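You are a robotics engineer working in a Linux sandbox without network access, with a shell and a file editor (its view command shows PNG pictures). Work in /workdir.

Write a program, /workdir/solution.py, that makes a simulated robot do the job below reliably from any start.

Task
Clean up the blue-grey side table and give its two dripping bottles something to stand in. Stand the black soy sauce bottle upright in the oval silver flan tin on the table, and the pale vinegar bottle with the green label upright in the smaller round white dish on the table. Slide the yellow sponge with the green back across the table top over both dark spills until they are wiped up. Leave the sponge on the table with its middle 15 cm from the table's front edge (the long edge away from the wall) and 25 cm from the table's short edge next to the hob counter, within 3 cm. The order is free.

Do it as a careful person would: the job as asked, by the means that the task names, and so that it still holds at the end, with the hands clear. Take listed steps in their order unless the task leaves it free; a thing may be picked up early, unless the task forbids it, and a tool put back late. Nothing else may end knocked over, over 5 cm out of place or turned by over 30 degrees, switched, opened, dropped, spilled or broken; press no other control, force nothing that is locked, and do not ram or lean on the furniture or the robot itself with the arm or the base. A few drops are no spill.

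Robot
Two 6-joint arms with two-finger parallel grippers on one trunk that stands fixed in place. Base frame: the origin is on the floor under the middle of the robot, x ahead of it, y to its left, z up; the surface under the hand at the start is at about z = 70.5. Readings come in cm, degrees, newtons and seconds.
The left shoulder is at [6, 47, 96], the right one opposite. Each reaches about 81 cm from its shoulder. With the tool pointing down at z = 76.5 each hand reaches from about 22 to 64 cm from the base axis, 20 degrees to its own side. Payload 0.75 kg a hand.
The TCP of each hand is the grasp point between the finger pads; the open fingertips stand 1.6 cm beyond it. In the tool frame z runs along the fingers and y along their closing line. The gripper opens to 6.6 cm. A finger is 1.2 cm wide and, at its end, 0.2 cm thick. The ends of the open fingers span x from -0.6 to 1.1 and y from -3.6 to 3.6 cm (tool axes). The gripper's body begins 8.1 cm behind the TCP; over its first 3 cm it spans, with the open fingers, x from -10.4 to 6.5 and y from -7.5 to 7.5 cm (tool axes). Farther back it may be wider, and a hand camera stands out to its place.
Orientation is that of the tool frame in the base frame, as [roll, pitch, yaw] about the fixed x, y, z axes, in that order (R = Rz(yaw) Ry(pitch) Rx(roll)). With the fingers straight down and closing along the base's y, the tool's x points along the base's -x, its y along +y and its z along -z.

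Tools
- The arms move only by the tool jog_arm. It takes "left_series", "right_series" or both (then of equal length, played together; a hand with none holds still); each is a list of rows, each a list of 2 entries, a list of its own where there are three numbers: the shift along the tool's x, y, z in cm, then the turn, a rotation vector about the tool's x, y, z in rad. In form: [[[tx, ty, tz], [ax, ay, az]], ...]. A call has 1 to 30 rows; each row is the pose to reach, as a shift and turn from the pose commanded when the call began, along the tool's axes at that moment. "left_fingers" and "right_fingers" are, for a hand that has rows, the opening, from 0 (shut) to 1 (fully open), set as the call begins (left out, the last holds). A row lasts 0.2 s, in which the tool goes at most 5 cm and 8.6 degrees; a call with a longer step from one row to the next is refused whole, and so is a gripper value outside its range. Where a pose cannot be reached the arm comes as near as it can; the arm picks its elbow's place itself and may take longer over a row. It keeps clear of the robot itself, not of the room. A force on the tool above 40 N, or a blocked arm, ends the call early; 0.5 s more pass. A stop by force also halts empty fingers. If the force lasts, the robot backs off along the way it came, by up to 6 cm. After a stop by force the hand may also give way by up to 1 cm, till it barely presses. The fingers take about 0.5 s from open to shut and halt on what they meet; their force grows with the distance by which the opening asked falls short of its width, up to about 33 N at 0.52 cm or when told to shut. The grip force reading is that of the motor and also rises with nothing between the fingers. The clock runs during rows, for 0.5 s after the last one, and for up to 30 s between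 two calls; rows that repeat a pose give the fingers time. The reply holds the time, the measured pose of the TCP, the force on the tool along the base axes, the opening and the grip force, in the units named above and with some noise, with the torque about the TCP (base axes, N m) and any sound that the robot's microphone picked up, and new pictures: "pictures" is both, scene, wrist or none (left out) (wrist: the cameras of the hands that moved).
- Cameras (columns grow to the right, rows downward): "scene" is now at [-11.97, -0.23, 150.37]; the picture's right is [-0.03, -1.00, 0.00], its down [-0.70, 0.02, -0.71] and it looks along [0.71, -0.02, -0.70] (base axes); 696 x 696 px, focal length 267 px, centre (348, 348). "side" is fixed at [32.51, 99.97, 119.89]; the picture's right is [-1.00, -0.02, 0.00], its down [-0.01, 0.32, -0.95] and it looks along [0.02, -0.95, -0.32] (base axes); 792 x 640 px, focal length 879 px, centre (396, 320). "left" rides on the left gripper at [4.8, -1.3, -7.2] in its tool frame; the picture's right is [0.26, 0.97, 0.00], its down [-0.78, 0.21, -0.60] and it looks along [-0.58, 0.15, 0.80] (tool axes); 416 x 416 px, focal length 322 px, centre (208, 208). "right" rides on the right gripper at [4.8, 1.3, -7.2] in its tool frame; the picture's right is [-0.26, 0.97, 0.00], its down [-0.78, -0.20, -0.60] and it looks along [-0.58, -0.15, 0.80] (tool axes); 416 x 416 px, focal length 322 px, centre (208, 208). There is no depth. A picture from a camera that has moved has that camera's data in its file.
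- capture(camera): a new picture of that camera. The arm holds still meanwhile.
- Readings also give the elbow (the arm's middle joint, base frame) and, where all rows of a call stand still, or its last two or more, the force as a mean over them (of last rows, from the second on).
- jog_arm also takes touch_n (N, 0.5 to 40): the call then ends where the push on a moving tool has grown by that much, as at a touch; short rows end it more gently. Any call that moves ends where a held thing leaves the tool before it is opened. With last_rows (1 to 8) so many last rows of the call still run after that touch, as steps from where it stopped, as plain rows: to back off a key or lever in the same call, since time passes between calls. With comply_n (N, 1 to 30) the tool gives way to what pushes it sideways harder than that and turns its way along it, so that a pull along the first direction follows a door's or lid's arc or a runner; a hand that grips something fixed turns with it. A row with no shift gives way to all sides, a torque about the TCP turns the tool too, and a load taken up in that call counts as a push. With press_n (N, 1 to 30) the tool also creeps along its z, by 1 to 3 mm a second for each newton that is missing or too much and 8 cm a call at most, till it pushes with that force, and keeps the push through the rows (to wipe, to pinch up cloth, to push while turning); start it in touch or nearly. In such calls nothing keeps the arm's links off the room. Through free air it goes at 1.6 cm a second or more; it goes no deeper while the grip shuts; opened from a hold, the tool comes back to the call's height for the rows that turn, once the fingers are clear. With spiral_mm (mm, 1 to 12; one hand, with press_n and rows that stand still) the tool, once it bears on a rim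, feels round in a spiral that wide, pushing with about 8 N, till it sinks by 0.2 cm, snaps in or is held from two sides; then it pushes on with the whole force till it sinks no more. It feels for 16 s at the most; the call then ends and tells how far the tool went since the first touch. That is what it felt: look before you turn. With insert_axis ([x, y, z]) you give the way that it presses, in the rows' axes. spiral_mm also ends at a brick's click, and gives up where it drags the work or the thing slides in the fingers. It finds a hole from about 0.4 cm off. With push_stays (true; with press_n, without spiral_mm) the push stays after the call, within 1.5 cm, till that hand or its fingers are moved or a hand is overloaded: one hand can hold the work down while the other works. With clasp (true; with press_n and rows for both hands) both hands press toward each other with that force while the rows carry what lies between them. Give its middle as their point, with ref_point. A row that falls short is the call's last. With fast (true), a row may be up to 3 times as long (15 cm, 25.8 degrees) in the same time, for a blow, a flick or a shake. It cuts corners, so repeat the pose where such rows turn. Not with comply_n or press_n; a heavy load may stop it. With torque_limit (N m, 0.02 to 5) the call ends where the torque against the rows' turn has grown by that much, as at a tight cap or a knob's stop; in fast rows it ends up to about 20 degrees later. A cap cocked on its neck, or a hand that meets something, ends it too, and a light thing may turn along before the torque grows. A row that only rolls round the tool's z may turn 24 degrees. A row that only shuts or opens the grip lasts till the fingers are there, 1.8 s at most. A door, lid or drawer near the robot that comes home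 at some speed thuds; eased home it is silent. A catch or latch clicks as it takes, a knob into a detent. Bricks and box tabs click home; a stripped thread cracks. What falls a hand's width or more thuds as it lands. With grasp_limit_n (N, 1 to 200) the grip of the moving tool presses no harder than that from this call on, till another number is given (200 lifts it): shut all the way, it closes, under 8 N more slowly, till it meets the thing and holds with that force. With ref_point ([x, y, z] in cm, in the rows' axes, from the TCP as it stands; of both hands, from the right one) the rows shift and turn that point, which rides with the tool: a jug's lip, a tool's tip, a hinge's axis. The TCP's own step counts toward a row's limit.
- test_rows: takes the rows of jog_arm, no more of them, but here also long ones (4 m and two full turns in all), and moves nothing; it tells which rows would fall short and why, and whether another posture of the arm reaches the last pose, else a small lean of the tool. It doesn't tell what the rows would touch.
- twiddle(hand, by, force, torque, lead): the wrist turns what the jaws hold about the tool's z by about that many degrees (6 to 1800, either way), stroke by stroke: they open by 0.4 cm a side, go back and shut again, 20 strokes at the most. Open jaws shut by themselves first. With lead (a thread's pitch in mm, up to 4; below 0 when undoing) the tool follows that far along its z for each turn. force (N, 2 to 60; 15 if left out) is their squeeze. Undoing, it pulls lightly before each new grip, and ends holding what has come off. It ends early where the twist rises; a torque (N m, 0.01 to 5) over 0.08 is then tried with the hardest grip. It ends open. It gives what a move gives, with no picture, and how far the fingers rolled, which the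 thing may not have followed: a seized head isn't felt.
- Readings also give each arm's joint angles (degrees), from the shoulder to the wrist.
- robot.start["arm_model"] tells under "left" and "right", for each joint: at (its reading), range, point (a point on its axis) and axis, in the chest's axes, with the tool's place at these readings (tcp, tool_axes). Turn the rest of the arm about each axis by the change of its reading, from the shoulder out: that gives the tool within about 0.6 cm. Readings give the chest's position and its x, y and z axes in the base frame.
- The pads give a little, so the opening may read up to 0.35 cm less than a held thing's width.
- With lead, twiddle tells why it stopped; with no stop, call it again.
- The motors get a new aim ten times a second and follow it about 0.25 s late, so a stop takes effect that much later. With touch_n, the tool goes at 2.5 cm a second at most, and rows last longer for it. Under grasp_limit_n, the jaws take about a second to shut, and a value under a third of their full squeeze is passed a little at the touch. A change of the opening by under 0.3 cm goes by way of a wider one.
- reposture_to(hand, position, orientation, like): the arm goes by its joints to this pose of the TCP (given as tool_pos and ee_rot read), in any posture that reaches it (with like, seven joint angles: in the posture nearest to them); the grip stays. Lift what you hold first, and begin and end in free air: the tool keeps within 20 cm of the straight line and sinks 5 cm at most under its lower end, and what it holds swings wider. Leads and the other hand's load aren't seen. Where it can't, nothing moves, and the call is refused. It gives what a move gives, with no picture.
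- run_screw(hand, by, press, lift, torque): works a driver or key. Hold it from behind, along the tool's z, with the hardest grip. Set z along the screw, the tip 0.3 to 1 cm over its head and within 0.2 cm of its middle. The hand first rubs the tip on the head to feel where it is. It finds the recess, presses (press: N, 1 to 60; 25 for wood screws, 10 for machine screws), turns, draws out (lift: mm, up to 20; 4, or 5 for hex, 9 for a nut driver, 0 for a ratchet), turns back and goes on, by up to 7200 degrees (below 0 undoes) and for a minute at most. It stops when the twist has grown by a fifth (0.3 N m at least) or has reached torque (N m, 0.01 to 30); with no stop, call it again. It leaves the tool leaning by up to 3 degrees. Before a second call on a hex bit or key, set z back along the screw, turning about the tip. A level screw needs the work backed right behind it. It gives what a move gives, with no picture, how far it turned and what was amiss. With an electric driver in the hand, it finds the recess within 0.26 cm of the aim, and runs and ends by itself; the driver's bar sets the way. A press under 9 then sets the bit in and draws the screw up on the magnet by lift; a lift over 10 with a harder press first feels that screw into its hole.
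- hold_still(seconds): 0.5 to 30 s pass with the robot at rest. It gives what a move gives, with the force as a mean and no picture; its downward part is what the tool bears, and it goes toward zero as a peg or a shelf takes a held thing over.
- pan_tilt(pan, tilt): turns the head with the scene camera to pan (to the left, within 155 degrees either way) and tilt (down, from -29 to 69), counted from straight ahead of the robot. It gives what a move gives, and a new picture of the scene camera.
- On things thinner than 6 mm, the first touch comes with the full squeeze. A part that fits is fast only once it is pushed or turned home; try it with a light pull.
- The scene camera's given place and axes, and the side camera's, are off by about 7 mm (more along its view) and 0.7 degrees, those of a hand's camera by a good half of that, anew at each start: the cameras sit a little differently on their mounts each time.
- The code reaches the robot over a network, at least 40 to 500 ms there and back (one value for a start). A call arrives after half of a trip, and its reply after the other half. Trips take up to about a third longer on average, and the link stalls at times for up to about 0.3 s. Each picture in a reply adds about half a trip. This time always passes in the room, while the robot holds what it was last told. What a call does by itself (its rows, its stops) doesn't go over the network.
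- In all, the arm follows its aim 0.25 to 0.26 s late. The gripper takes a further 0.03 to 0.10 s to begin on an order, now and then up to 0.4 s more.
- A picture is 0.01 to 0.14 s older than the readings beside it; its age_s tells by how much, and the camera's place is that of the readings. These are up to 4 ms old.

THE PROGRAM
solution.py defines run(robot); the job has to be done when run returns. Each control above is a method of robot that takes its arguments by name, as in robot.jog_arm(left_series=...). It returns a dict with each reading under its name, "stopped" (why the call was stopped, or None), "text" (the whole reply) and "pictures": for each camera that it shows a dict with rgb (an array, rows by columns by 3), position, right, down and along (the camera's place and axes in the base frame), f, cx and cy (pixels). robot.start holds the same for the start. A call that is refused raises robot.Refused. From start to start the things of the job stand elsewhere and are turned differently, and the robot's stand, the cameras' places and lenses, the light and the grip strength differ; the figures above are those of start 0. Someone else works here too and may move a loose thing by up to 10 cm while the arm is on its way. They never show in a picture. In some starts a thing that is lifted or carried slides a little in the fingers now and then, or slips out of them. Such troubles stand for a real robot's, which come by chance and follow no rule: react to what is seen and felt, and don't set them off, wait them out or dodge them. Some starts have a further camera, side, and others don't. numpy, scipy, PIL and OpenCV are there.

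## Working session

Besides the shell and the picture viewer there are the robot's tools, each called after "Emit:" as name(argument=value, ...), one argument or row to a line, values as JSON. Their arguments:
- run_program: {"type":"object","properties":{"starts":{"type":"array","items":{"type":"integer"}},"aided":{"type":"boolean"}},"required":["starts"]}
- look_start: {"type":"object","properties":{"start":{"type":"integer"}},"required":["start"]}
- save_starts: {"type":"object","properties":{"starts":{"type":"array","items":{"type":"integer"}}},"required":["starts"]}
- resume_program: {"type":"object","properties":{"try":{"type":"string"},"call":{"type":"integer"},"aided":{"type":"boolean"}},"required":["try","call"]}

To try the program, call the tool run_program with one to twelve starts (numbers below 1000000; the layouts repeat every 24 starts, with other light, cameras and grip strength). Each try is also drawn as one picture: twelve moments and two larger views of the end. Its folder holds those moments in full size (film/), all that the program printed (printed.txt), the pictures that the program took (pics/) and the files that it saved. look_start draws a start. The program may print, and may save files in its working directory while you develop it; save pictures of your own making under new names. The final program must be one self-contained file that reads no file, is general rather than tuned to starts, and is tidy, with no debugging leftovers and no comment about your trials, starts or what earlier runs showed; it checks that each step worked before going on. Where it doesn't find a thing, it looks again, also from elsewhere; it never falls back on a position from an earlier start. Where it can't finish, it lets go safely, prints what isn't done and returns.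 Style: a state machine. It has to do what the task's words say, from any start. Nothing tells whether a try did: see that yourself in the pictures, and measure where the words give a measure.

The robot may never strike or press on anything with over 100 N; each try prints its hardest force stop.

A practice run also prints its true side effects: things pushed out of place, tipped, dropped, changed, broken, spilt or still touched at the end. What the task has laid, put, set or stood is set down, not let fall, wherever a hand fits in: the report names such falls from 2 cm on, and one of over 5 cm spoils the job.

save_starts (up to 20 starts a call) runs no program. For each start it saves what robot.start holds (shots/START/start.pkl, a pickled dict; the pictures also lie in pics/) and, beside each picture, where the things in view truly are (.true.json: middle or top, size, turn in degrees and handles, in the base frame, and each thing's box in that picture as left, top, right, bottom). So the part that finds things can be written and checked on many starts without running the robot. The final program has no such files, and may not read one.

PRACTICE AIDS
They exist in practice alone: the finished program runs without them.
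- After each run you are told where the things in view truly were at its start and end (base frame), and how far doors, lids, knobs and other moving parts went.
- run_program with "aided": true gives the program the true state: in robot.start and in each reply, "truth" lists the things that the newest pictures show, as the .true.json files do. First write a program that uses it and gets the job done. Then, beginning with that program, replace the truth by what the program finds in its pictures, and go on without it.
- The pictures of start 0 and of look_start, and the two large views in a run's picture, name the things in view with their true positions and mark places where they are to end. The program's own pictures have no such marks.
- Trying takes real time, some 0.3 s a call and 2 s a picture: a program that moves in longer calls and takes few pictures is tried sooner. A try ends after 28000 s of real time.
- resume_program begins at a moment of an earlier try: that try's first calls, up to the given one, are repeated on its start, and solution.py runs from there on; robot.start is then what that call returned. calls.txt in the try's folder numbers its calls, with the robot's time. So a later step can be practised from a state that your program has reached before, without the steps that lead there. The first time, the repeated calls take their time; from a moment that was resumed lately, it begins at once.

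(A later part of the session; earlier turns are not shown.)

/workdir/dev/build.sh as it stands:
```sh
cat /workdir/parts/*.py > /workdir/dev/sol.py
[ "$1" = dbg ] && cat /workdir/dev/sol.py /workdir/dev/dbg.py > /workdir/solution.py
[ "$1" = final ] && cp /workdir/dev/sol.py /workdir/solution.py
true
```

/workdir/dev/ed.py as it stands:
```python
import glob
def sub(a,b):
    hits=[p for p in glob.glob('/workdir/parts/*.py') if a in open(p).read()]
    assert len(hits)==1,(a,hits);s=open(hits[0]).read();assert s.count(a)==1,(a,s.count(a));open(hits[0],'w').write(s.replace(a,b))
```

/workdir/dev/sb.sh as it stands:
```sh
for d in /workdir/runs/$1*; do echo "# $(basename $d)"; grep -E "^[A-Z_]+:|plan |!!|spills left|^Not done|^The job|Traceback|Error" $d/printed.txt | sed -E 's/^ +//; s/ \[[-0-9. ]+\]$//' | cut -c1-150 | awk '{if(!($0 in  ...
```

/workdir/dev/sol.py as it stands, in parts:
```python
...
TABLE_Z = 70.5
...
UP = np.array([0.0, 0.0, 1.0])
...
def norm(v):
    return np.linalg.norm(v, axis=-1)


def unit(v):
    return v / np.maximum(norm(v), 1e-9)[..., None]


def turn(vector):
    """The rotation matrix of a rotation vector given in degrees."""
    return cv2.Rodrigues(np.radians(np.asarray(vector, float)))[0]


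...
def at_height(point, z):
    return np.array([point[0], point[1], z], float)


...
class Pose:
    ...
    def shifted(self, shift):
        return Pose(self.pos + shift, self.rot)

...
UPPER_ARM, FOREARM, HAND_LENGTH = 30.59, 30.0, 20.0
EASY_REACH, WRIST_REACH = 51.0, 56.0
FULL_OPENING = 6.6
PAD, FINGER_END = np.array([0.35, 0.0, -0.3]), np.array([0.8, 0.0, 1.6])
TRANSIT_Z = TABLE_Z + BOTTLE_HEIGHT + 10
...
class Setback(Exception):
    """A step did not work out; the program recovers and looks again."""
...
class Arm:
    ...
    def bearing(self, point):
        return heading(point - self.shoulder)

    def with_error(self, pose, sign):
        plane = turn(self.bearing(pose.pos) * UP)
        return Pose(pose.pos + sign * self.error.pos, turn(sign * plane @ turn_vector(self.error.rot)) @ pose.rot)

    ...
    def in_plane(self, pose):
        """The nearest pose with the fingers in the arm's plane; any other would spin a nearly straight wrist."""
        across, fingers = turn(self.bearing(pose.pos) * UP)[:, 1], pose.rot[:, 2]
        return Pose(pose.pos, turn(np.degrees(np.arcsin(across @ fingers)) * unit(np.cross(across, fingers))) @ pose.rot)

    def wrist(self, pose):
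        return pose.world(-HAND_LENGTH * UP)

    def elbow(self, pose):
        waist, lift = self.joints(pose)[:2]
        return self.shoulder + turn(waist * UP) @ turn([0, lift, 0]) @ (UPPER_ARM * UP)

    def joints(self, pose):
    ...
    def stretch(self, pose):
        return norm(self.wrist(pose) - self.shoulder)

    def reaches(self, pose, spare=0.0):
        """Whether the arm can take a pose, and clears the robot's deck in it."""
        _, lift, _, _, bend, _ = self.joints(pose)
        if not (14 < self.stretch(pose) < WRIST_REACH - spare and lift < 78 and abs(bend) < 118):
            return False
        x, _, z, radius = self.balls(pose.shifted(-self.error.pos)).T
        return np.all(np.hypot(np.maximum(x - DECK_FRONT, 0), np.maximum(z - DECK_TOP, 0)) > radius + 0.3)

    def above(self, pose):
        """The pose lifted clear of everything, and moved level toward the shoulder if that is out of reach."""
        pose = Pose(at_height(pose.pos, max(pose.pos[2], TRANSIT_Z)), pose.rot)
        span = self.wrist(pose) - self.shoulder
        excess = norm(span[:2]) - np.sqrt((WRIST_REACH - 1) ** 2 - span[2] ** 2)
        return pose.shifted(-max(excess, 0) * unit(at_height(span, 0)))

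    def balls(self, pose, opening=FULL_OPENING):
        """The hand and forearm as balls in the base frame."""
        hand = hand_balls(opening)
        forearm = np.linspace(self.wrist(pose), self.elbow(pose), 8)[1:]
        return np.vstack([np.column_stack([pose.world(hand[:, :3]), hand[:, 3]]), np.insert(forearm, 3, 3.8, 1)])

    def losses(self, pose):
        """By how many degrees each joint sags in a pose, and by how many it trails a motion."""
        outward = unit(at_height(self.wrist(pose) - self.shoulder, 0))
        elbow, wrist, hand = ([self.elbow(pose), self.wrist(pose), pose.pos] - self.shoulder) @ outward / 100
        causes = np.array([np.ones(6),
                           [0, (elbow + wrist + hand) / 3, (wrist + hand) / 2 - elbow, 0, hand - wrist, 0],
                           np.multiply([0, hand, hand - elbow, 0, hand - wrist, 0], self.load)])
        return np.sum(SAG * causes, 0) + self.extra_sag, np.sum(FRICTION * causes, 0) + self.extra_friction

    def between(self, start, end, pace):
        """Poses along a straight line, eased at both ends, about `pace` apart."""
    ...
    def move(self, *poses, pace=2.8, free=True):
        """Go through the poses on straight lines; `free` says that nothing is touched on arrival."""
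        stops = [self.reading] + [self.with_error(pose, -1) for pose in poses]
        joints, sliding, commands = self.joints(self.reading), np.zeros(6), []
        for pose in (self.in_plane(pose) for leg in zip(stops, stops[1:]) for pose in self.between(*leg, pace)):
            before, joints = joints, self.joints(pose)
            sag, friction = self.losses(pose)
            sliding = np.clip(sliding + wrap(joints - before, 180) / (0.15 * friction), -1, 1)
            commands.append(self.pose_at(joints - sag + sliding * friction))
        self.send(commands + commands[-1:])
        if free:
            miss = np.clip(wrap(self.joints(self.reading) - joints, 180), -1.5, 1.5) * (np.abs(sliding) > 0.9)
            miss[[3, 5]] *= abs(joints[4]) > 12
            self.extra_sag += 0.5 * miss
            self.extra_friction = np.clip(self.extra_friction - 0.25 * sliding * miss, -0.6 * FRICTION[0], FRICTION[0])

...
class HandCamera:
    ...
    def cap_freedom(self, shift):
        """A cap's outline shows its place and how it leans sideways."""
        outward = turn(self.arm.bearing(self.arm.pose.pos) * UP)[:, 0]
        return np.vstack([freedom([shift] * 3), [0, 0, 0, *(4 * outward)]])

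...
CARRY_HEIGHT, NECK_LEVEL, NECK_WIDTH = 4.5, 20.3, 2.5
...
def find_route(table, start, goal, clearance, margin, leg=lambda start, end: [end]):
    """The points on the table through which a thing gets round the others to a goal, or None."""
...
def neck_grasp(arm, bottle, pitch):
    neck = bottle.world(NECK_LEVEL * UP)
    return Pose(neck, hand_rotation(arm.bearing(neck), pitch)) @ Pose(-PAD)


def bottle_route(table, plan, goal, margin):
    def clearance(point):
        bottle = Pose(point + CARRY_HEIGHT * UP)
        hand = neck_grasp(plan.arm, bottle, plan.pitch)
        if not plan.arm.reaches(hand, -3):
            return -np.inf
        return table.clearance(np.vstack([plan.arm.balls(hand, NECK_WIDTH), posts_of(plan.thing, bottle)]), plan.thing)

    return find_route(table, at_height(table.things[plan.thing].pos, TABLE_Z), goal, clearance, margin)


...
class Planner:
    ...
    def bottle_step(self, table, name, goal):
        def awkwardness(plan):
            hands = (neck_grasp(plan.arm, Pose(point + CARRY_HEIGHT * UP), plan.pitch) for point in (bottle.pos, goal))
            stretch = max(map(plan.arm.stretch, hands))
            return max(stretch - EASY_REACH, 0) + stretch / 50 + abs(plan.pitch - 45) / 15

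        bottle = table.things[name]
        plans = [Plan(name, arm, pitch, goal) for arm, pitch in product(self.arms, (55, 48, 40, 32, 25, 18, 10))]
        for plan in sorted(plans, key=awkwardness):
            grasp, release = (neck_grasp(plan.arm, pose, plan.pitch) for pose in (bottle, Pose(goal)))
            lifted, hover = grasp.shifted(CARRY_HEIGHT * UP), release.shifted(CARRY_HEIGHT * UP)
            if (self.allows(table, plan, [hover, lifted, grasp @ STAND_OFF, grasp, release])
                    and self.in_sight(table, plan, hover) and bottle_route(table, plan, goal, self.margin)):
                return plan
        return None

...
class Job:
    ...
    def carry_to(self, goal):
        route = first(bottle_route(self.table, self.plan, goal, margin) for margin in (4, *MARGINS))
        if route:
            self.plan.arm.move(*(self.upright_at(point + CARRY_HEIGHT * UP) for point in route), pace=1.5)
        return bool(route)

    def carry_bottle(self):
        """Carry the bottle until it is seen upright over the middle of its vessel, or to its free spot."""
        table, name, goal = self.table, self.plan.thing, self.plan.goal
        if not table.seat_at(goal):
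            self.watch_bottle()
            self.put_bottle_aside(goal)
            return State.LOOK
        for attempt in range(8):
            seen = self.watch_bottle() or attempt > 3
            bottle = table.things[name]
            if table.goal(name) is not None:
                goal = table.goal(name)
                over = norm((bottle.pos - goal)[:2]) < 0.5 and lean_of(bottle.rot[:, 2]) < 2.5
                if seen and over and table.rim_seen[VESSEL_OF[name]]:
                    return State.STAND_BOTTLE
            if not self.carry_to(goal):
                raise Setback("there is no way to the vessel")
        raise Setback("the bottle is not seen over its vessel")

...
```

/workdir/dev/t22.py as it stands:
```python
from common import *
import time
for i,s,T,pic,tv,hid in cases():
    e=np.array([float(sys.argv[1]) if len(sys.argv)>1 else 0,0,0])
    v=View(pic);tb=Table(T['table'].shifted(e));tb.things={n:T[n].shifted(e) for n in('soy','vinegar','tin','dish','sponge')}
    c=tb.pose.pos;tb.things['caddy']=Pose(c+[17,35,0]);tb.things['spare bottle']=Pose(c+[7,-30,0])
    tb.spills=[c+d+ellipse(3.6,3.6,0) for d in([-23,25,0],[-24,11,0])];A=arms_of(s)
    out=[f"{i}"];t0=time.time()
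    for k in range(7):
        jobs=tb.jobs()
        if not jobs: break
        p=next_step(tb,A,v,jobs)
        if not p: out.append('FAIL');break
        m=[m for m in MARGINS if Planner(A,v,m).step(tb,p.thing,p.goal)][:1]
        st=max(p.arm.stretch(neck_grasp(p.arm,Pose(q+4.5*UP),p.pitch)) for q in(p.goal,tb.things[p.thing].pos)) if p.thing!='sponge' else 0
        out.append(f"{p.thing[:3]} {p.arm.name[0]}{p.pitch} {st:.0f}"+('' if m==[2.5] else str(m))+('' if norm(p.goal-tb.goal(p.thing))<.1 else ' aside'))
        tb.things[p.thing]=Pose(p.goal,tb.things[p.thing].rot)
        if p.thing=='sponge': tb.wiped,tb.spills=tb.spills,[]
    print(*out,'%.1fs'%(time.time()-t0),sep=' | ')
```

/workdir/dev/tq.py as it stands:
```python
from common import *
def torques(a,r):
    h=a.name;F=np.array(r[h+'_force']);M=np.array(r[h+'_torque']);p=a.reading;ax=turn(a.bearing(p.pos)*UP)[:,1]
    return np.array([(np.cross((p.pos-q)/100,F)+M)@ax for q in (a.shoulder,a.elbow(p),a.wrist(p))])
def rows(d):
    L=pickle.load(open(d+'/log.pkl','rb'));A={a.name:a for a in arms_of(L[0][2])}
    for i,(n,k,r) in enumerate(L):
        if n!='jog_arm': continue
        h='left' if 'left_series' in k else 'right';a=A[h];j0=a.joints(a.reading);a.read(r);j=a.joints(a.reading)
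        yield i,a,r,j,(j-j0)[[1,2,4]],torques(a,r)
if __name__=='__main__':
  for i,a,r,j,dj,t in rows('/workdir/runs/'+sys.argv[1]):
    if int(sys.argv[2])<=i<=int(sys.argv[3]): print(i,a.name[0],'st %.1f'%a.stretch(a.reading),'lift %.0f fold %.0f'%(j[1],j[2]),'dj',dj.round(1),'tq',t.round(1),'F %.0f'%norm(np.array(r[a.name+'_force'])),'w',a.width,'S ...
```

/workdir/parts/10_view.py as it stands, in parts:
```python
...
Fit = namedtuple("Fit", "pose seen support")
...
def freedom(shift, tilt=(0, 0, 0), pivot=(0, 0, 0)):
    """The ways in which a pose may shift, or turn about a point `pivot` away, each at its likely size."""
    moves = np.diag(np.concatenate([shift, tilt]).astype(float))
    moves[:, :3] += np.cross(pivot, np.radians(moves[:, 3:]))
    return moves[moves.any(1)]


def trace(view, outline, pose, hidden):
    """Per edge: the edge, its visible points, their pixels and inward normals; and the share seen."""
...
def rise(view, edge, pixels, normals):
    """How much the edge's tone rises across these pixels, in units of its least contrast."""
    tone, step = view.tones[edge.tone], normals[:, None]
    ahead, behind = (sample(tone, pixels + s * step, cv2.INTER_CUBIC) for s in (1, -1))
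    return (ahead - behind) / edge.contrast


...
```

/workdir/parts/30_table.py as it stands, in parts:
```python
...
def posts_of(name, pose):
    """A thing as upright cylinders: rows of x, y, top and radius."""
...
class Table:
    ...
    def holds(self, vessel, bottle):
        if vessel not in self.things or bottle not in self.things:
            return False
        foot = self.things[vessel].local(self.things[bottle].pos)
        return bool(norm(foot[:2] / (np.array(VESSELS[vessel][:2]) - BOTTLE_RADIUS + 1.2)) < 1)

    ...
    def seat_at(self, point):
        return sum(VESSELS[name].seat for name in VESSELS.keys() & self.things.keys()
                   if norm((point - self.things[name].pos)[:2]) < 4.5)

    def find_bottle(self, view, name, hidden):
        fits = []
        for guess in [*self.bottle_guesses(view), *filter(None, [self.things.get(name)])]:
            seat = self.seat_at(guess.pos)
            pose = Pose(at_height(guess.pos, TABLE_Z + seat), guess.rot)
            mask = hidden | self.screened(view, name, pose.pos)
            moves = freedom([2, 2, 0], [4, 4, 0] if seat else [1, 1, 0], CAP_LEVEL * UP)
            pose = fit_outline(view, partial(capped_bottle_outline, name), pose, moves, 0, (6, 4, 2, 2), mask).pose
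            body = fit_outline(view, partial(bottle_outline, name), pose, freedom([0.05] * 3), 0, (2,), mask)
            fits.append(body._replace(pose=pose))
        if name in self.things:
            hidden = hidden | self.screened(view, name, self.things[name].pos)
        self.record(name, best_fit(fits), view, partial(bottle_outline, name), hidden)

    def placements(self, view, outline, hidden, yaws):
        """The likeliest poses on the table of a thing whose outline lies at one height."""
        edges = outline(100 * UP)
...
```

```bash
cd /workdir && sh dev/sb.sh 009_start41; grep -n "== " runs/009_start41/printed.txt | head -40; cd dev && python tq.py 009_start41 10 70
```

```text
# 009_start41
  plan soy left 10 x7
  CARRY_BOTTLE: the left arm was stopped: stopped in row 4 (left hand): the force on the tool passed its limit at 40 N (the readings are from after the 
  RECOVER: the left arm was stopped: stopped in row 3 (left hand): the force on the tool passed its limit at 40 N (the readings are from after the stop)
  RECOVER: the left arm was stopped: stopped in row 5 (left hand): the force on the tool passed its limit at 40 N (the readings are from after the stop) x4
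  RECOVER: the left arm was stopped: stopped in row 2 (left hand): the force on the tool passed its limit at 40 N (the readings are from after the stop)
  RECOVER: the left arm was stopped: stopped in row 6 (left hand): the force on the tool passed its limit at 40 N (the readings are from after the stop) x16
  plan sponge left 90
  spills left 1 film [0.13, 0.05]
  spills left 0 film [0.02, 0.03]
  TAKE_BOTTLE: the left arm was stopped: stopped in row 6 (left hand): the force on the tool passed its limit at 40 N (the readings are from after the s
  TAKE_BOTTLE: the left arm was stopped: stopped in row 4 (left hand): the force on the tool passed its limit at 40 N (the readings are from after the s x3
  TAKE_BOTTLE: the hand's camera does not show the cap between the fingers x2
  RECOVER: the left arm was stopped: stopped in row 7 (left hand): the force on the tool passed its limit at 40 N (the readings are from after the stop)
  RECOVER: the left arm was stopped: stopped in row 4 (left hand): the force on the tool passed its limit at 40 N (the readings are from after the stop)
  plan vinegar right 48
  Not done: the soy bottle is not seen upright in the tin.
1:== look 0 t 0.0 real 0
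5:== choose 5 t 9.9 real 39
7:== take_bottle 5 t 9.9 real 39
37:== carry_bottle 18 t 26.8 real 104
49:== recover 24 t 34.4 real 140
53:== recover 26 t 37.2 real 152
57:== recover 28 t 40.3 real 165
61:== recover 30 t 42.9 real 176
64:== recover 31 t 44.7 real 183
67:== let_go 32 t 46.4 real 191
72:== look 36 t 52.3 real 216
75:== choose 39 t 58.9 real 240
77:== press_sponge 39 t 58.9 real 240
92:== wipe 49 t 72.3 real 291
100:== wipe 58 t 99.7 real 476
106:== place_sponge 64 t 114.4 real 553
110:== look 67 t 118.7 real 569
114:== choose 70 t 124.6 real 582
116:== take_bottle 70 t 124.6 real 582
146:== recover 82 t 140.1 real 613
149:== recover 83 t 141.8 real 616
152:== recover 84 t 143.3 real 620
155:== recover 85 t 145.0 real 623
158:== recover 86 t 146.7 real 627
161:== let_go 87 t 148.4 real 631
165:== look 90 t 152.6 real 641
168:== choose 93 t 158.9 real 653
170:== take_bottle 93 t 158.9 real 653
200:== recover 105 t 174.1 real 687
203:== recover 106 t 175.7 real 692
206:== recover 107 t 177.2 real 697
209:== recover 108 t 178.8 real 701
212:== recover 109 t 180.6 real 705
215:== let_go 110 t 182.3 real 710
218:== look 112 t 184.9 real 716
221:== choose 115 t 191.5 real 730
223:== take_bottle 115 t 191.5 real 730
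248:== look 123 t 202.5 real 754
251:== choose 125 t 208.6 real 765
253:== take_bottle 125 t 208.6 real 765
12 l st 40.1 lift 44 fold 97 dj [  8.5 -18.8  10.7] tq [-2.2  2.  -0.7] F 16 w 6.59 
14 l st 40.4 lift 44 fold 96 dj [ 0.6 -0.8  0.1] tq [-2.6  1.9 -0.8] F 17 w 6.59 
15 l st 40.4 lift 44 fold 96 dj [ 0. -0. -0.] tq [ 0.4 -0.2  0.3] F 3 w 2.54 
17 l st 40.5 lift 38 fold 96 dj [-6.8 -0.1  5.7] tq [9.3 6.7 2.8] F 16 w 2.54 
18 l st 40.5 lift 38 fold 96 dj [ 0.5 -0.1  0.8] tq [-0.3  3.3  0.2] F 15 w 2.54 
21 l st 54.6 lift 62 fold 51 dj [ 23.5 -44.9  20.5] tq [-0.1  4.1  0.6] F 30 w 2.54 
24 l st 54.0 lift 62 fold 54 dj [ 0.   2.7 -1.2] tq [1.1 4.2 0.8] F 23 w 2.54 STOP
25 l st 54.3 lift 62 fold 53 dj [-0.  -1.2  2.2] tq [17.5  8.6  3.7] F 29 w 2.54 
26 l st 54.3 lift 62 fold 53 dj [-0.   0.   0.2] tq [ 0.8  0.8 -0. ] F 4 w 2.54 STOP
27 l st 54.3 lift 61 fold 53 dj [-0.1 -0.1  2. ] tq [18.9  8.1  3.6] F 37 w 2.54 
28 l st 54.3 lift 61 fold 53 dj [-0.  -0.1  0.4] tq [ 0.5 -0.3 -0.3] F 3 w 2.54 STOP
29 l st 54.4 lift 61 fold 52 dj [-0.1 -0.5  2.7] tq [19.4  8.1  3.4] F 38 w 2.54 
30 l st 54.4 lift 61 fold 52 dj [ 0.  -0.   0.2] tq [ 0.9 -0.  -0.2] F 4 w 2.54 STOP
31 l st 54.6 lift 61 fold 51 dj [-0.1 -0.6  2.9] tq [1.  1.5 0.2] F 6 w 2.54 STOP
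32 l st 54.7 lift 61 fold 51 dj [-0.  -0.4  2.7] tq [ 0.7  0.6 -0.1] F 3 w 2.54 STOP
33 l st 54.6 lift 62 fold 51 dj [ 0.3  0.2 -1.6] tq [-0.6 -0.8 -0.2] F 3 w 2.54 
34 l st 54.5 lift 62 fold 52 dj [ 0.8  0.4 -1.3] tq [-1.4 -0.5  0.1] F 3 w 2.54 
35 l st 54.6 lift 63 fold 51 dj [ 0.3 -0.4 -0. ] tq [-1.6  3.   1. ] F 25 w 2.5 
36 l st 54.7 lift 63 fold 51 dj [ 0.  -0.1  0.3] tq [2.9 1.5 0.4] F 5 w 6.59 
37 l st 40.6 lift -9 fold 96 dj [-71.4  44.7  96.4] tq [-0.4 -4.6 -3.1] F 14 w 6.59 
40 l st 55.0 lift 37 fold 50 dj [ 45.3 -46.    1.1] tq [2.7 6.4 4. ] F 24 w 6.59 
42 l st 50.1 lift 47 fold 68 dj [ 10.8  18.6 -29.1] tq [-2.5 -1.9 -0.1] F 6 w 6.59 
45 l st 50.1 lift 47 fold 68 dj [ 0.  -0.   0.2] tq [-1.1 -3.2 -1.7] F 11 w 4.99 
46 l st 49.4 lift 54 fold 71 dj [  6.9   2.6 -16.6] tq [-1.   0.8  1.2] F 6 w 4.99 
47 l st 49.5 lift 54 fold 70 dj [-0.  -0.4 -0.5] tq [3.  3.5 1.4] F 8 w 4.99 
48 l st 49.4 lift 56 fold 71 dj [ 2.   0.3 -2.6] tq [-5.  -3.1 -0.3] F 10 w 4.99 
50 l st 43.8 lift 48 fold 87 dj [-8.2 16.5 -1.3] tq [-0.6 -3.8 -2.5] F 12 w 4.99 
51 l st 43.0 lift 47 fold 90 dj [-0.8  2.2 -0.7] tq [-0.6  4.8  2.9] F 19 w 4.99 
53 l st 33.0 lift 36 fold 114 dj [-11.6  24.5 -13.8] tq [-1.6 -5.7 -2.4] F 15 w 4.99 
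54 l st 32.5 lift 35 fold 115 dj [-0.4  1.2  0.2] tq [-1.   3.7  2. ] F 16 w 4.99 
56 l st 35.2 lift 38 fold 109 dj [ 2.9 -6.2  3.3] tq [-2.   2.3  1.9] F 15 w 4.99 
59 l st 32.4 lift 35 fold 115 dj [-3.1  6.2 -3.9] tq [-0.9 -3.5 -1.5] F 10 w 4.99 
60 l st 32.4 lift 35 fold 115 dj [0.3 0.1 0.2] tq [-0.6  4.3  2.2] F 16 w 4.99 
62 l st 35.1 lift 38 fold 109 dj [ 2.7 -6.1  3.6] tq [-0.6  3.8  2.3] F 15 w 4.99 
65 l st 35.0 lift 38 fold 109 dj [ 0.   0.2 -0.6] tq [-1.7  1.7  1.7] F 13 w 4.99 
67 l st 35.0 lift 31 fold 109 dj [-6.8  0.   6.6] tq [ 3.4  1.7 -0.4] F 11 w 4.99 
68 l st 40.8 lift -8 fold 95 dj [-39.  -14.1  53.6] tq [-0.1 -4.2 -3. ] F 14 w 4.99 
69 l st 40.8 lift -8 fold 95 dj [ 0.1 -0.   0.1] tq [ 0.4 -0.5 -0.8] F 3 w 6.59 
```

```bash
cd /workdir && sh dev/build.sh && cd dev && python t22.py
```

```text
0 | spo l90 0 | soy r25 50 | vin r40 50 | 0.4s
1 | soy r18 51 | spo l90 0 | vin r48 44 | 0.4s
2 | soy l40 51 | spo l90 0 | vin r48 40 | 0.4s
3 | soy l25 50 | spo l90 0 | vin r48 49 | 0.6s
4 | spo l90 0 | soy l48 50 | vin r40 51 | 0.4s
5 | soy r48 48 | spo l90 0 | vin r48 49 | 0.5s
6 | soy l32 50 | spo l90 0 | vin r48 45 | 0.4s
7 | soy r40 49 | spo l90 0 | vin r48 29 | 0.4s
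8 | soy l18 51 | spo l90 0 | vin r48 47 | 0.5s
9 | soy r10 52 | spo l90 0 | vin r48 48 | 0.5s
10 | soy l18 51 | spo l90 0 | vin r48 42 | 0.6s
11 | spo l90 0[1.3] | soy r32 50 | vin r40 51 | 1.7s
12 | soy r18 51 | spo l90 0 | vin r48 43 | 0.5s
13 | soy r40 49 | spo l90 0 | vin r48 45 | 0.4s
14 | soy r25 51 | spo l90 0 | vin r48 46 | 0.4s
15 | soy r40 51 | spo l90 0 | vin r48 50 | 0.5s
16 | soy r32 50 | spo l90 0 | vin r18 51 | 0.5s
17 | soy l18 51 | spo l90 0 | vin r48 34 | 0.5s
18 | soy l32 49 | spo l90 0 | vin r48 41 | 0.5s
19 | soy r48 51 | spo l90 0 | vin r48 39 | 0.5s
```

```bash
cd /workdir && sed -n 1,50p runs/009_start41/printed.txt | cut -c1-260
```

```text
== look 0 t 0.0 real 0
   1 l t 3.9 at [ 30.5   38.14 107.38] miss [ 0.05  0.03 -0.12] [-0.   0.2  0.1] F [12.1, -4.7, 5.4] w 6.59 0.0 j [ 0.1 92.1 -0.1]
   3 r t 9.1 at [ 30.45 -38.02 107.36] miss [ 0.04  0.09 -0.14] [-0.1  0.1  0. ] F [13.0, 4.7, 4.7] w 6.59 0.0 j [-0.1 92.1  0.2]
   5 survey caddy [72.9 37.2] dish [ 38.9 -16.3] soy [36.6 -5.5] z0.0 lean 0.4 spare bottle [ 62.5 -30.1] sponge [50.9 19. ] 78 tin [59.6  0.9] 78 vinegar [ 28.9 -18. ] z0.0 lean 0.5 {'tin': 1.0, 'dish': 0.69} mark [38.4 31.3] [([30.6, 12.0], 34), ([31.6, 26.2
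== choose 5 t 9.9 real 39
   plan soy left 10 [59.62  0.91 70.5 ]
== take_bottle 5 t 9.9 real 39
   6 l t 14.1 at [ 32.81   0.95 102.55] miss [-0.   -0.    0.05] [ 0.1 -0.  -0. ] F [-9.3, 15.5, -4.0] w 6.59 0.0 j [-0.1 53.4 -0.1]
   7 survey caddy [72.9 37.2] dish [ 38.9 -16.3] soy [36.6 -5.5] z0.0 lean 0.4 spare bottle [ 62.5 -30.1] sponge [50.9 19. ] 77 tin [59.6  0.9] 78 vinegar [ 28.9 -18. ] z0.0 lean 0.6 {'tin': 1.0, 'dish': 0.69} mark [38.4 31.3] [([30.6, 12.0], 34), ([31.6, 26.2
   8 fit <genexpr> 1.00 1.00 [34.5  -6.21 92.71] [-0.2  0.3 -0. ] from [34.78 -6.84 91.94]
   8 fit <genexpr> 1.00 1.00 [34.49 -6.18 92.74] [-0.2  0.3  0. ] from [34.3  -5.87 92.98]
   8 fit <genexpr> 1.00 1.00 [34.51 -6.23 92.68] [-0.2  0.3  0. ] from [35.26 -7.81 90.91]
   8 fit <genexpr> 1.00 1.00 [34.47 -6.16 92.76] [-0.2  0.3  0. ] from [33.81 -4.89 94.01]
   8 fit <genexpr> 1.00 1.00 [34.52 -6.26 92.65] [-0.2  0.3  0. ] from [35.75 -8.78 89.87]
      error [ 2.08  0.57 -0.87] [0.3 0.  0. ] mount 0.90
   9 l t 17.8 at [32.19  1.64 90.44] miss [-0.15 -0.13  0.22] [-0.4  0.4 -2.4] F [3.5, -4.5, 7.7] w 6.59 0.0 j [ -0.3 -51.1   1. ]
   10 survey caddy [72.9 37.2] dish [ 38.9 -16.3] soy [36.6 -5.5] z0.0 lean 0.5 spare bottle [ 62.5 -30.1] sponge [50.9 19. ] 78 tin [59.6  0.9] 78 vinegar [ 28.9 -18. ] z0.0 lean 0.5 {'tin': 1.0, 'dish': 0.69} mark [38.4 31.3] [([30.6, 12.0], 34), ([31.6, 26.
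   11 fit <genexpr> 1.00 1.00 [36.56 -4.71 91.31] [ 0. -0.  0.] from [37.   -5.36 91.82]
   11 fit <genexpr> 1.00 1.00 [36.52 -4.66 91.29] [-0.  0.  0.] from [36.16 -4.19 91.41]
   11 fit <genexpr> 1.00 1.00 [36.6  -4.76 91.33] [ 0. -0.  0.] from [37.83 -6.53 92.23]
   11 fit <genexpr> 1.00 1.00 [36.48 -4.6  91.27] [-0.  0. -0.] from [35.32 -3.01 91.  ]
   11 fit <genexpr> 1.00 1.00 [36.63 -4.81 91.34] [ 0. -0. -0.] from [38.67 -7.71 92.64]
      error [ 2.15 -0.33 -0.35] [ 0.3 -0.   0. ] mount 0.90
   12 l t 21.1 at [37.03 -5.68 90.93] miss [ 0.23  0.23 -0.17] [0.3 0.1 0.4] F [-7.1, 13.3, 4.2] w 6.59 0.0 j [  0.2 -40.5   0.1]
   13 fit <genexpr> 1.00 0.98 [36.8  -5.84 91.6 ] [ 0.9 -1.5  0. ] from [36.52 -5.57 91.99]
   13 fit <genexpr> 1.00 0.98 [36.79 -5.83 91.59] [ 0.8 -1.4 -0. ] from [35.77 -4.51 91.24]
   13 fit <genexpr> 1.00 0.95 [36.8  -5.85 91.6 ] [ 0.9 -1.5  0. ] from [37.27 -6.63 92.74]
   13 fit <genexpr> 1.00 0.00 [35.03 -3.44 90.49] [0. 0. 0.] from [35.03 -3.44 90.49]
   13 fit <genexpr> 1.00 0.95 [36.81 -5.86 91.61] [ 0.8 -1.4  0. ] from [38.02 -7.7  93.49]
      error [ 1.97 -0.11 -0.13] [-1.4 -0.   0. ] mount 0.90
   14 l t 22.4 at [36.86 -5.83 91.03] miss [ 0.06  0.08 -0.07] [0.1 0.  0.1] F [-7.0, 14.3, 5.0] w 6.59 0.0 j [  0.1 -40.3  -1.6]
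   15 grip 0 2.54 26.2 [36.86 -5.84 91.04]
   16 fit held_cap 1.00 0.82 [36.43 -5.35 91.59] [ 0.3 -0.5 -0. ] from [36.59 -5.56 91.8 ]
      cap in hand [-0.48 -0.13 -0.66] foot [36.38 -5.17 -0.23]
   17 l t 25.6 at [36.87 -5.79 96.48] miss [ 0.05 -0.01  0.74] [-1.  -0.9 -0.1] F [-0.8, 1.6, -16.2] w 2.54 25.8 j [ -0.2 -34.5  -1.7]
   18 l t 26.8 at [36.84 -5.8  95.78] miss [ 0.02 -0.02  0.04] [-0.2  0.2 -0.1] F [-7.0, 13.4, 0.0] w 2.54 26.1 j [ -0.3 -33.7  -1.1]
== carry_bottle 18 t 26.8 real 104
   19 fit held_cap 1.00 0.77 [36.39 -5.27 96.33] [-0.1  0.1 -0. ] from [36.41 -5.29 96.35]
      cap in hand [-0.46 -0.14 -0.68] foot [36.24 -5.14  4.5 ]
   20 fit <genexpr> 0.78 0.98 [36.37 -5.5  75.  ] [-0.1  0.6 -0. ] from [36.24 -5.14 75.  ]
   20 survey caddy [72.9 37.2] dish [ 39.  -16.3] soy [36.4 -5.5] z4.5 lean 1.0 spare bottle [ 62.5 -30.1] sponge [50.9 19. ] 78 tin [69.3  5.2] 26 vinegar [ 28.9 -18. ] z0.0 lean 0.5 {'tin': 0.38, 'dish': 0.69} mark [38.4 31.3] [([30.6, 12.0], 34), ([31.6, 26
   21 l t 32.8 at [69.83  4.85 95.82] miss [-0.08 -0.1   0.05] [ 0.  -0.3  0.1] F [-25.7, 15.1, -0.3] w 2.54 26.2 j [  1.  -13.2  -3.1]
   22 fit held_cap 1.00 0.75 [69.1   5.13 96.3 ] [ 2.6 -1.7  0. ] from [69.17  5.08 96.39]
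      cap in hand [-0.35 -0.15 -0.75] foot [69.17  5.14  4.48]
   23 fit <genexpr> 0.82 0.99 [71.09  5.78 74.98] [ 0.1 -1.3  0. ] from [69.17  5.14 74.98]
   23 survey caddy [72.9 37.2] dish [ 39.  -16.4] soy [71.1  5.8] z4.5 lean 1.5 spare bottle [ 62.5 -30.1] sponge [51.  18.9] 77 tin [59.6  0.9] 77 vinegar [ 28.9 -18. ] z0.0 lean 0.6 {'tin': 1.0, 'dish': 0.69} mark [38.4 31.3] [([30.6, 12.0], 34), ([31.6, 26.
   24 l t 34.4 at [70.21  5.1  93.97] miss [ 9.98  4.52 -1.88] [ 0.9 -0.3  7.7] F [-19.4, 13.2, -1.2] w 2.54 26.3 j [  0.3 -14.4  -2.4]
CARRY_BOTTLE: the left arm was stopped: stopped in row 4 (left hand): the force on the tool passed its limit at 40 N (the readings are from after the stop); the commanded pose is now the measured one
== recover 24 t 34.4 real 140
   25 l t 36.2 at [70.37  5.01 94.21] miss [ 0.16 -0.09 -1.63] [ 0.6  0.8 -0.1] F [12.3, -9.6, -24.8] w 2.54 26.2 j [ -0.7 -12.2  -1.5]
```

```bash
cd /workdir/dev && cat > t34.py <<'E'
from tq import *
for d in sorted(glob.glob('/workdir/runs/00[789]*')):
    best=None
    for i,a,r,j,dj,t in rows(d):
        if 2<a.width<3 and a.squeeze>4:
            p=a.reading;o=unit(at_height(a.wrist(p)-a.shoulder,0));lv=(([a.elbow(p),a.wrist(p),p.pos]-a.shoulder)@o)
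            if a.stretch(p)>50.5 and abs(dj[1])>0.7:
                print(d[-11:],i,a.name[0],'st %.1f tcp %.1f lev %.1f'%(a.stretch(p),lv[2],lv.mean()),'dj',dj.round(1),'tq',t.round(1),'F %.0f'%norm(np.array(r[a.name+'_force'])),'STOP' if r['stopped'] else '')
E
python t34.py | awk '!/start41/ || n++<3' | head -90
```

```text
007_start35 80 r st 51.1 tcp 64.5 lev 45.0 dj [ 27.  -42.7  17.5] tq [3.2 6.5 3.1] F 21 
007_start35 83 r st 50.6 tcp 64.5 lev 45.1 dj [ 1.2  1.7 -3.3] tq [-0.9 -1.3 -0.4] F 4 
007_start37 32 r st 50.9 tcp 62.4 lev 44.0 dj [ 13.2 -21.5   8.9] tq [3.8 7.5 3.7] F 23 
007_start37 35 r st 51.1 tcp 62.7 lev 44.4 dj [ 1.1 -0.8  0. ] tq [3.4 7.3 3.9] F 22 
007_start37 37 r st 50.7 tcp 62.7 lev 44.5 dj [ 0.5  1.  -1.6] tq [-0.   0.5  0.4] F 2 
007_start37 141 r st 54.6 tcp 66.0 lev 47.4 dj [ 19.4 -32.6  13.8] tq [4.7 8.2 4.5] F 28 
007_start37 142 r st 53.9 tcp 65.9 lev 47.6 dj [ 1.5  2.9 -4.5] tq [-0.7 -1.1 -0.3] F 4 
007_start37 143 r st 53.7 tcp 65.9 lev 47.6 dj [ 0.4  0.8 -1. ] tq [-1.7 -1.8 -0.6] F 5 
007_start37 144 r st 53.5 tcp 65.9 lev 47.6 dj [ 0.1  0.9 -1.4] tq [-0.6  2.4  2.1] F 13 
007_start37 175 r st 50.7 tcp 66.9 lev 46.2 dj [-4.4 -2.4  5.7] tq [8.8 4.3 1.4] F 15 
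008_start25 20 r st 50.6 tcp 69.4 lev 48.0 dj [ 26.1 -46.6  21.1] tq [1.  5.2 1.4] F 24 
008_start33 31 r st 52.6 tcp 72.3 lev 50.3 dj [ 20.6 -39.5  19.2] tq [0.  4.  0.4] F 25 
008_start33 34 r st 52.3 tcp 71.9 lev 50.1 dj [-0.   1.4  0.5] tq [ 0.8 -0.3 -0.2] F 5 STOP
008_start33 36 r st 57.0 tcp 76.7 lev 53.9 dj [  8.8 -21.2   8.9] tq [0.9 4.4 1. ] F 33 
008_start33 41 r st 57.2 tcp 76.9 lev 54.4 dj [ 0.6 -0.9  0.1] tq [-3.4  0.6 -0.5] F 26 
008_start33 61 l st 53.9 tcp 73.5 lev 51.3 dj [ 16.4 -32.4  16.2] tq [0.5 4.6 0.8] F 29 
008_start33 64 l st 53.6 tcp 73.2 lev 51.1 dj [-0.   1.5 -1.9] tq [ 0.8 -1.1  0.2] F 11 
008_start34 21 l st 50.5 tcp 69.4 lev 47.9 dj [ 14.4 -26.   11.1] tq [1.3 5.3 1.3] F 24 
008_start40 80 r st 50.9 tcp 69.6 lev 48.0 dj [ 37.7 -66.2  29.5] tq [1.  4.9 1.4] F 22 
008_start40 83 r st 50.6 tcp 69.5 lev 48.2 dj [ 1.9  1.  -3.6] tq [-0.8 -0.6  0. ] F 2 
009_start28 83 r st 51.0 tcp 64.8 lev 45.3 dj [ 34.  -51.8  19.2] tq [3.3 7.2 3.4] F 24 
009_start28 86 r st 50.6 tcp 64.8 lev 45.5 dj [ 1.3  1.3 -2.6] tq [-1.3 -1.2 -0.2] F 4 
009_start39 36 r st 50.6 tcp 64.4 lev 44.8 dj [ 22.7 -36.3  14.2] tq [2.9 6.7 3.2] F 22 
009_start41 21 l st 54.6 tcp 74.3 lev 51.9 dj [ 23.5 -44.9  20.5] tq [-0.1  4.1  0.6] F 30 
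009_start41 24 l st 54.0 tcp 73.6 lev 51.5 dj [ 0.   2.7 -1.2] tq [1.1 4.2 0.8] F 23 STOP
009_start41 25 l st 54.3 tcp 73.8 lev 51.6 dj [-0.  -1.2  2.2] tq [17.5  8.6  3.7] F 29 
009_start42 22 l st 51.5 tcp 64.9 lev 45.3 dj [ 22.7 -36.9  15.4] tq [3.5 6.2 2.9] F 19 
009_start42 25 l st 52.2 tcp 65.4 lev 45.9 dj [ 1.5 -2.3  1.7] tq [3.7 7.5 3.7] F 25 
009_start56 21 l st 51.0 tcp 68.6 lev 47.3 dj [ 27.9 -46.4  18.1] tq [1.2 5.1 2. ] F 21 
009_start57 21 l st 52.5 tcp 72.2 lev 50.2 dj [ 19.9 -37.5  17.7] tq [0.3 4.5 0.6] F 27 
009_start57 24 l st 52.9 tcp 72.6 lev 50.6 dj [ 0.7 -1.6  0.5] tq [-0.3  3.8  0.8] F 24 
009_start60 27 r st 51.7 tcp 70.2 lev 48.6 dj [ 2.1 -4.9  2.2] tq [1.6 5.6 1.8] F 25 
```

```bash
cd /workdir/dev && cat > /tmp/e.py <<'E'
import sys;sys.path.insert(0,'/workdir/dev')
from ed import sub
sub('''EASY_REACH, WRIST_REACH = 51.0, 56.0
''','''EASY_REACH, WRIST_REACH = 51.0, 56.0
HOISTING_LEVER = 47.0
''')
sub('''    def losses(self, pose):
        """By how many degrees each joint sags in a pose, and by how many it trails a motion."""
        outward = unit(at_height(self.wrist(pose) - self.shoulder, 0))
        elbow, wrist, hand = ([self.elbow(pose), self.wrist(pose), pose.pos] - self.shoulder) @ outward / 100
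''','''    def levers(self, pose):
        """How far the elbow, the wrist and the hand stand out from the shoulder."""
        return ([self.elbow(pose), self.wrist(pose), pose.pos] - self.shoulder) @ self.outward(self.wrist(pose))

    def overhang(self, pose):
        """How far the arm stands out beyond where its shoulder is strong enough to raise a bottle."""
        return self.levers(pose).mean() - HOISTING_LEVER

    def bearable(self, pose):
        """With a load in overhang, the pose gives way outward until the shoulder need not rise."""
        if self.load and self.overhang(self.reading) > 0:
            while self.joints(pose)[1] < self.joints(self.reading)[1]:
                pose = pose.shifted(0.05 * self.outward(pose.pos))
        return pose

    def losses(self, pose):
        """By how many degrees each joint sags in a pose, and by how many it trails a motion."""
        elbow, wrist, hand = self.levers(pose) / 100
''')
sub('''    def with_error(self, pose, sign):''','''    def outward(self, point):
        return unit(at_height(point - self.shoulder, 0))

    def with_error(self, pose, sign):''')
sub('''        return pose.shifted(-max(excess, 0) * unit(at_height(span, 0)))''','''        return pose.shifted(-max(excess, 0) * self.outward(self.wrist(pose)))''')
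sub('''        outward = turn(self.arm.bearing(self.arm.pose.pos) * UP)[:, 0]
        return np.vstack([freedom([shift] * 3), [0, 0, 0, *(4 * outward)]])''','''        return np.vstack([freedom([shift] * 3), [0, 0, 0, *(4 * self.arm.outward(self.arm.pose.pos))]])''')
sub('''        for pose in (self.in_plane(pose) for leg in zip(stops, stops[1:]) for pose in self.between(*leg, pace)):
''','''        path = [pose for leg in zip(stops, stops[1:]) for pose in self.between(*leg, pace)]
        for pose in map(self.bearable, map(self.in_plane, path)):
''')
sub('''def bottle_route(table, plan, goal, margin):
    def clearance(point):
        bottle = Pose(point + CARRY_HEIGHT * UP)
        hand = neck_grasp(plan.arm, bottle, plan.pitch)
        if not plan.arm.reaches(hand, -3):
            return -np.inf
        return table.clearance(np.vstack([plan.arm.balls(hand, NECK_WIDTH), posts_of(plan.thing, bottle)]), plan.thing)

    return find_route(table, at_height(table.things[plan.thing].pos, TABLE_Z), goal, clearance, margin)
''','''def overhang_at(plan, point):
    return plan.arm.overhang(neck_grasp(plan.arm, Pose(point), plan.pitch))


def bottle_route(table, plan, goal, margin):
    def clearance(point):
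        bottle = Pose(point + CARRY_HEIGHT * UP)
        hand = neck_grasp(plan.arm, bottle, plan.pitch)
        if not plan.arm.reaches(hand, -3) or plan.arm.overhang(hand) > farthest:
            return -np.inf
        return table.clearance(np.vstack([plan.arm.balls(hand, NECK_WIDTH), posts_of(plan.thing, bottle)]), plan.thing)

    start = at_height(table.things[plan.thing].pos, TABLE_Z)
    farthest = max(overhang_at(plan, start), overhang_at(plan, goal), -2) + 1
    return find_route(table, start, goal, clearance, margin)
''')
sub('''            stretch = max(map(plan.arm.stretch, hands))
            return max(stretch - EASY_REACH, 0) + stretch / 50 + abs(plan.pitch - 45) / 15
''','''            stretch, overhang = max(map(plan.arm.stretch, hands)), overhang_at(plan, goal)
            return max(stretch - EASY_REACH, 0) + max(overhang + 1, 0) + stretch / 50 + abs(plan.pitch - 45) / 15
''')
sub('''        for plan in sorted(plans, key=awkwardness):
            grasp''','''        lifted_from = [bottle.pos] if table.seat_at(goal) else [bottle.pos, goal]
        plans = [plan for plan in plans if all(overhang_at(plan, point) < -1 for point in lifted_from)]
        for plan in sorted(plans, key=awkwardness):
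            grasp''')
sub('''            if not self.carry_to(goal):
                raise Setback("there is no way to the vessel")
''','''            stops = [self.short_of(goal), goal] if norm((bottle.pos - goal)[:2]) > 8 else [goal]
            if not any(map(self.carry_to, stops)):
                raise Setback("there is no way to the vessel")
''')
sub('''    def carry_bottle(self):''','''    def short_of(self, goal):
        """Where to halt before a far goal, since the arm could not draw a bottle back from beyond it."""
        return goal - np.clip(overhang_at(self.plan, goal) + 2.5, 0, 5) * self.plan.arm.outward(goal)

    def carry_bottle(self):''')
sub('''        if name in self.things:
            guesses.append(self.things[name])
            seen = trace(view, outline, self.things[name], hidden)[1]
            if seen < 0.25 or any(self.holds(name, bottle) for bottle in standing):
                options.append((0.01, Fit(self.things[name], 0.0, 0.0)))
''','''        if name in self.things:
            guesses.append(self.things[name])
            seen = trace(view, outline, self.things[name], hidden)[1]
            if seen < 0.25 or any(self.holds(name, bottle) for bottle in standing):
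                options.append((STAYING_BONUS, Fit(self.things[name], 0.0, 0.0)))
''')
E
python /tmp/e.py; cd ..; grep -n "0.05 \* self.near_last_place" parts/30_table.py; cat dev/t33.py | head -40; cat dev/ov.py
```

```text
323:                options.append((fit.seen * (fit.support - 0.6) + 0.05 * self.near_last_place(name, fit.pose, 0.5), fit))
import sys,subprocess,re,numpy as np
src=open('t32.py').read()
for name,expr in dict(lin='r-1.3*g',clip='np.maximum(r-1.3*g,0)',clip2='2*np.maximum(r-1.3*g,0)',tanh='np.tanh(2*np.maximum(r-1.35*g,0))',ratio='np.maximum(r-1.35*g,0)/(r+0.25)').items():
    code=src.replace("fo=sol.fit_outline","vi=View.__init__\ndef ini(s,*a,**k):\n    vi(s,*a,**k);r,g,b=np.moveaxis(s.rgb,-1,0);s.tones['red']=np.float32(%s)\nView.__init__=ini\nfo=sol.fit_outline"%expr)
    open('tmp_%s.py'%name,'w').write(code)
    o=subprocess.run(['python','tmp_%s.py'%name,'00[78]','x','v'],capture_output=True,text=True);t=o.stdout;open('/tmp/o_%s.txt'%name,'w').write(t)
    h=np.array([float(x) for x in re.findall(r'(?:so|vi) (?:\[[^\]]*\]|SETBACK) [\d.]+ ([\d.]+)(?:;|\n)',t)]);s=np.array([float(x) for x in re.findall(r'(?:so|vi) (?:True|False) [\d.]+ ([\d.]+)',t)])
    e=np.array([[float(v) for v in x.split()] for x in re.findall(r'(?:so|vi) \w+ [\d.]+ [\d.]+ e\[([^\]]*)\]',t)])
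    if name=='lin': e0=e
    print(name,'held',len(h),np.sort(h)[:8],h.mean().round(2),'sight',np.sort(s)[:8],s.mean().round(2),(e-e0).mean(0).round(2),o.stderr[-200:])
"""ov.py RUN ids cols scale : pictures of a run with what the program made of them"""
from common import *
import sol
ims=[]
@lru_cache(None)
def logs(run):
    d=glob.glob('/workdir/runs/'+run+'*')[0];return pickle.load(open(d+'/log.pkl','rb')),pickle.load(open(d+'/notes.pkl','rb'))
for w in sys.argv[2].split(','):
    st,_,w=w.rpartition('/');L,N=logs(sys.argv[1]+('_start'+st if st else ''))
    i,_,focus=w.partition(':');i=int(i);n,k,r=L[i];cam=k['camera'];pic=r['pictures'][cam];notes=[x for x in N if x[1]==i]
    v=View(pic,Pose(*notes[0][2]) if notes else None,None if cam=='scene' else View(L[0][2]['pictures'][cam]).white);items=[];c=np.array([48,0,74.])
    for x in notes:
        if x[0]=='fit': items.append((partial(getattr(sol,x[3]),*x[4]),Pose(*x[5])))
        else:
            items+=[(OUT[m],Pose(*p)) for m,p in x[4].items() if m in OUT];c=x[3][0]+[-8,0,3]
            if focus in x[4]: c=x[4][focus][0]+4*UP
            if focus=='spill': c=x[3][0]+[-20,21,0]
    v.rgb=(np.float32(pic['rgb'])/255)**.7*255/90
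    im=(draw(v,items,6,(c,40,35)) if focus else draw(v,items,3,(c,160,70))) if cam=='scene' else cv2.copyMakeBorder(draw(v,items,1),2,2,32,32,0)
    im=im.copy();cv2.putText(im,st+'/'+str(i),(5,22),0,.8,(255,255,0),2);ims+=[im] if im.shape[1]<900 else [im[:,:480],im[:,480:]]
mont(ims,int(sys.argv[3]),'/workdir/v/a.png',float(sys.argv[4]))
```

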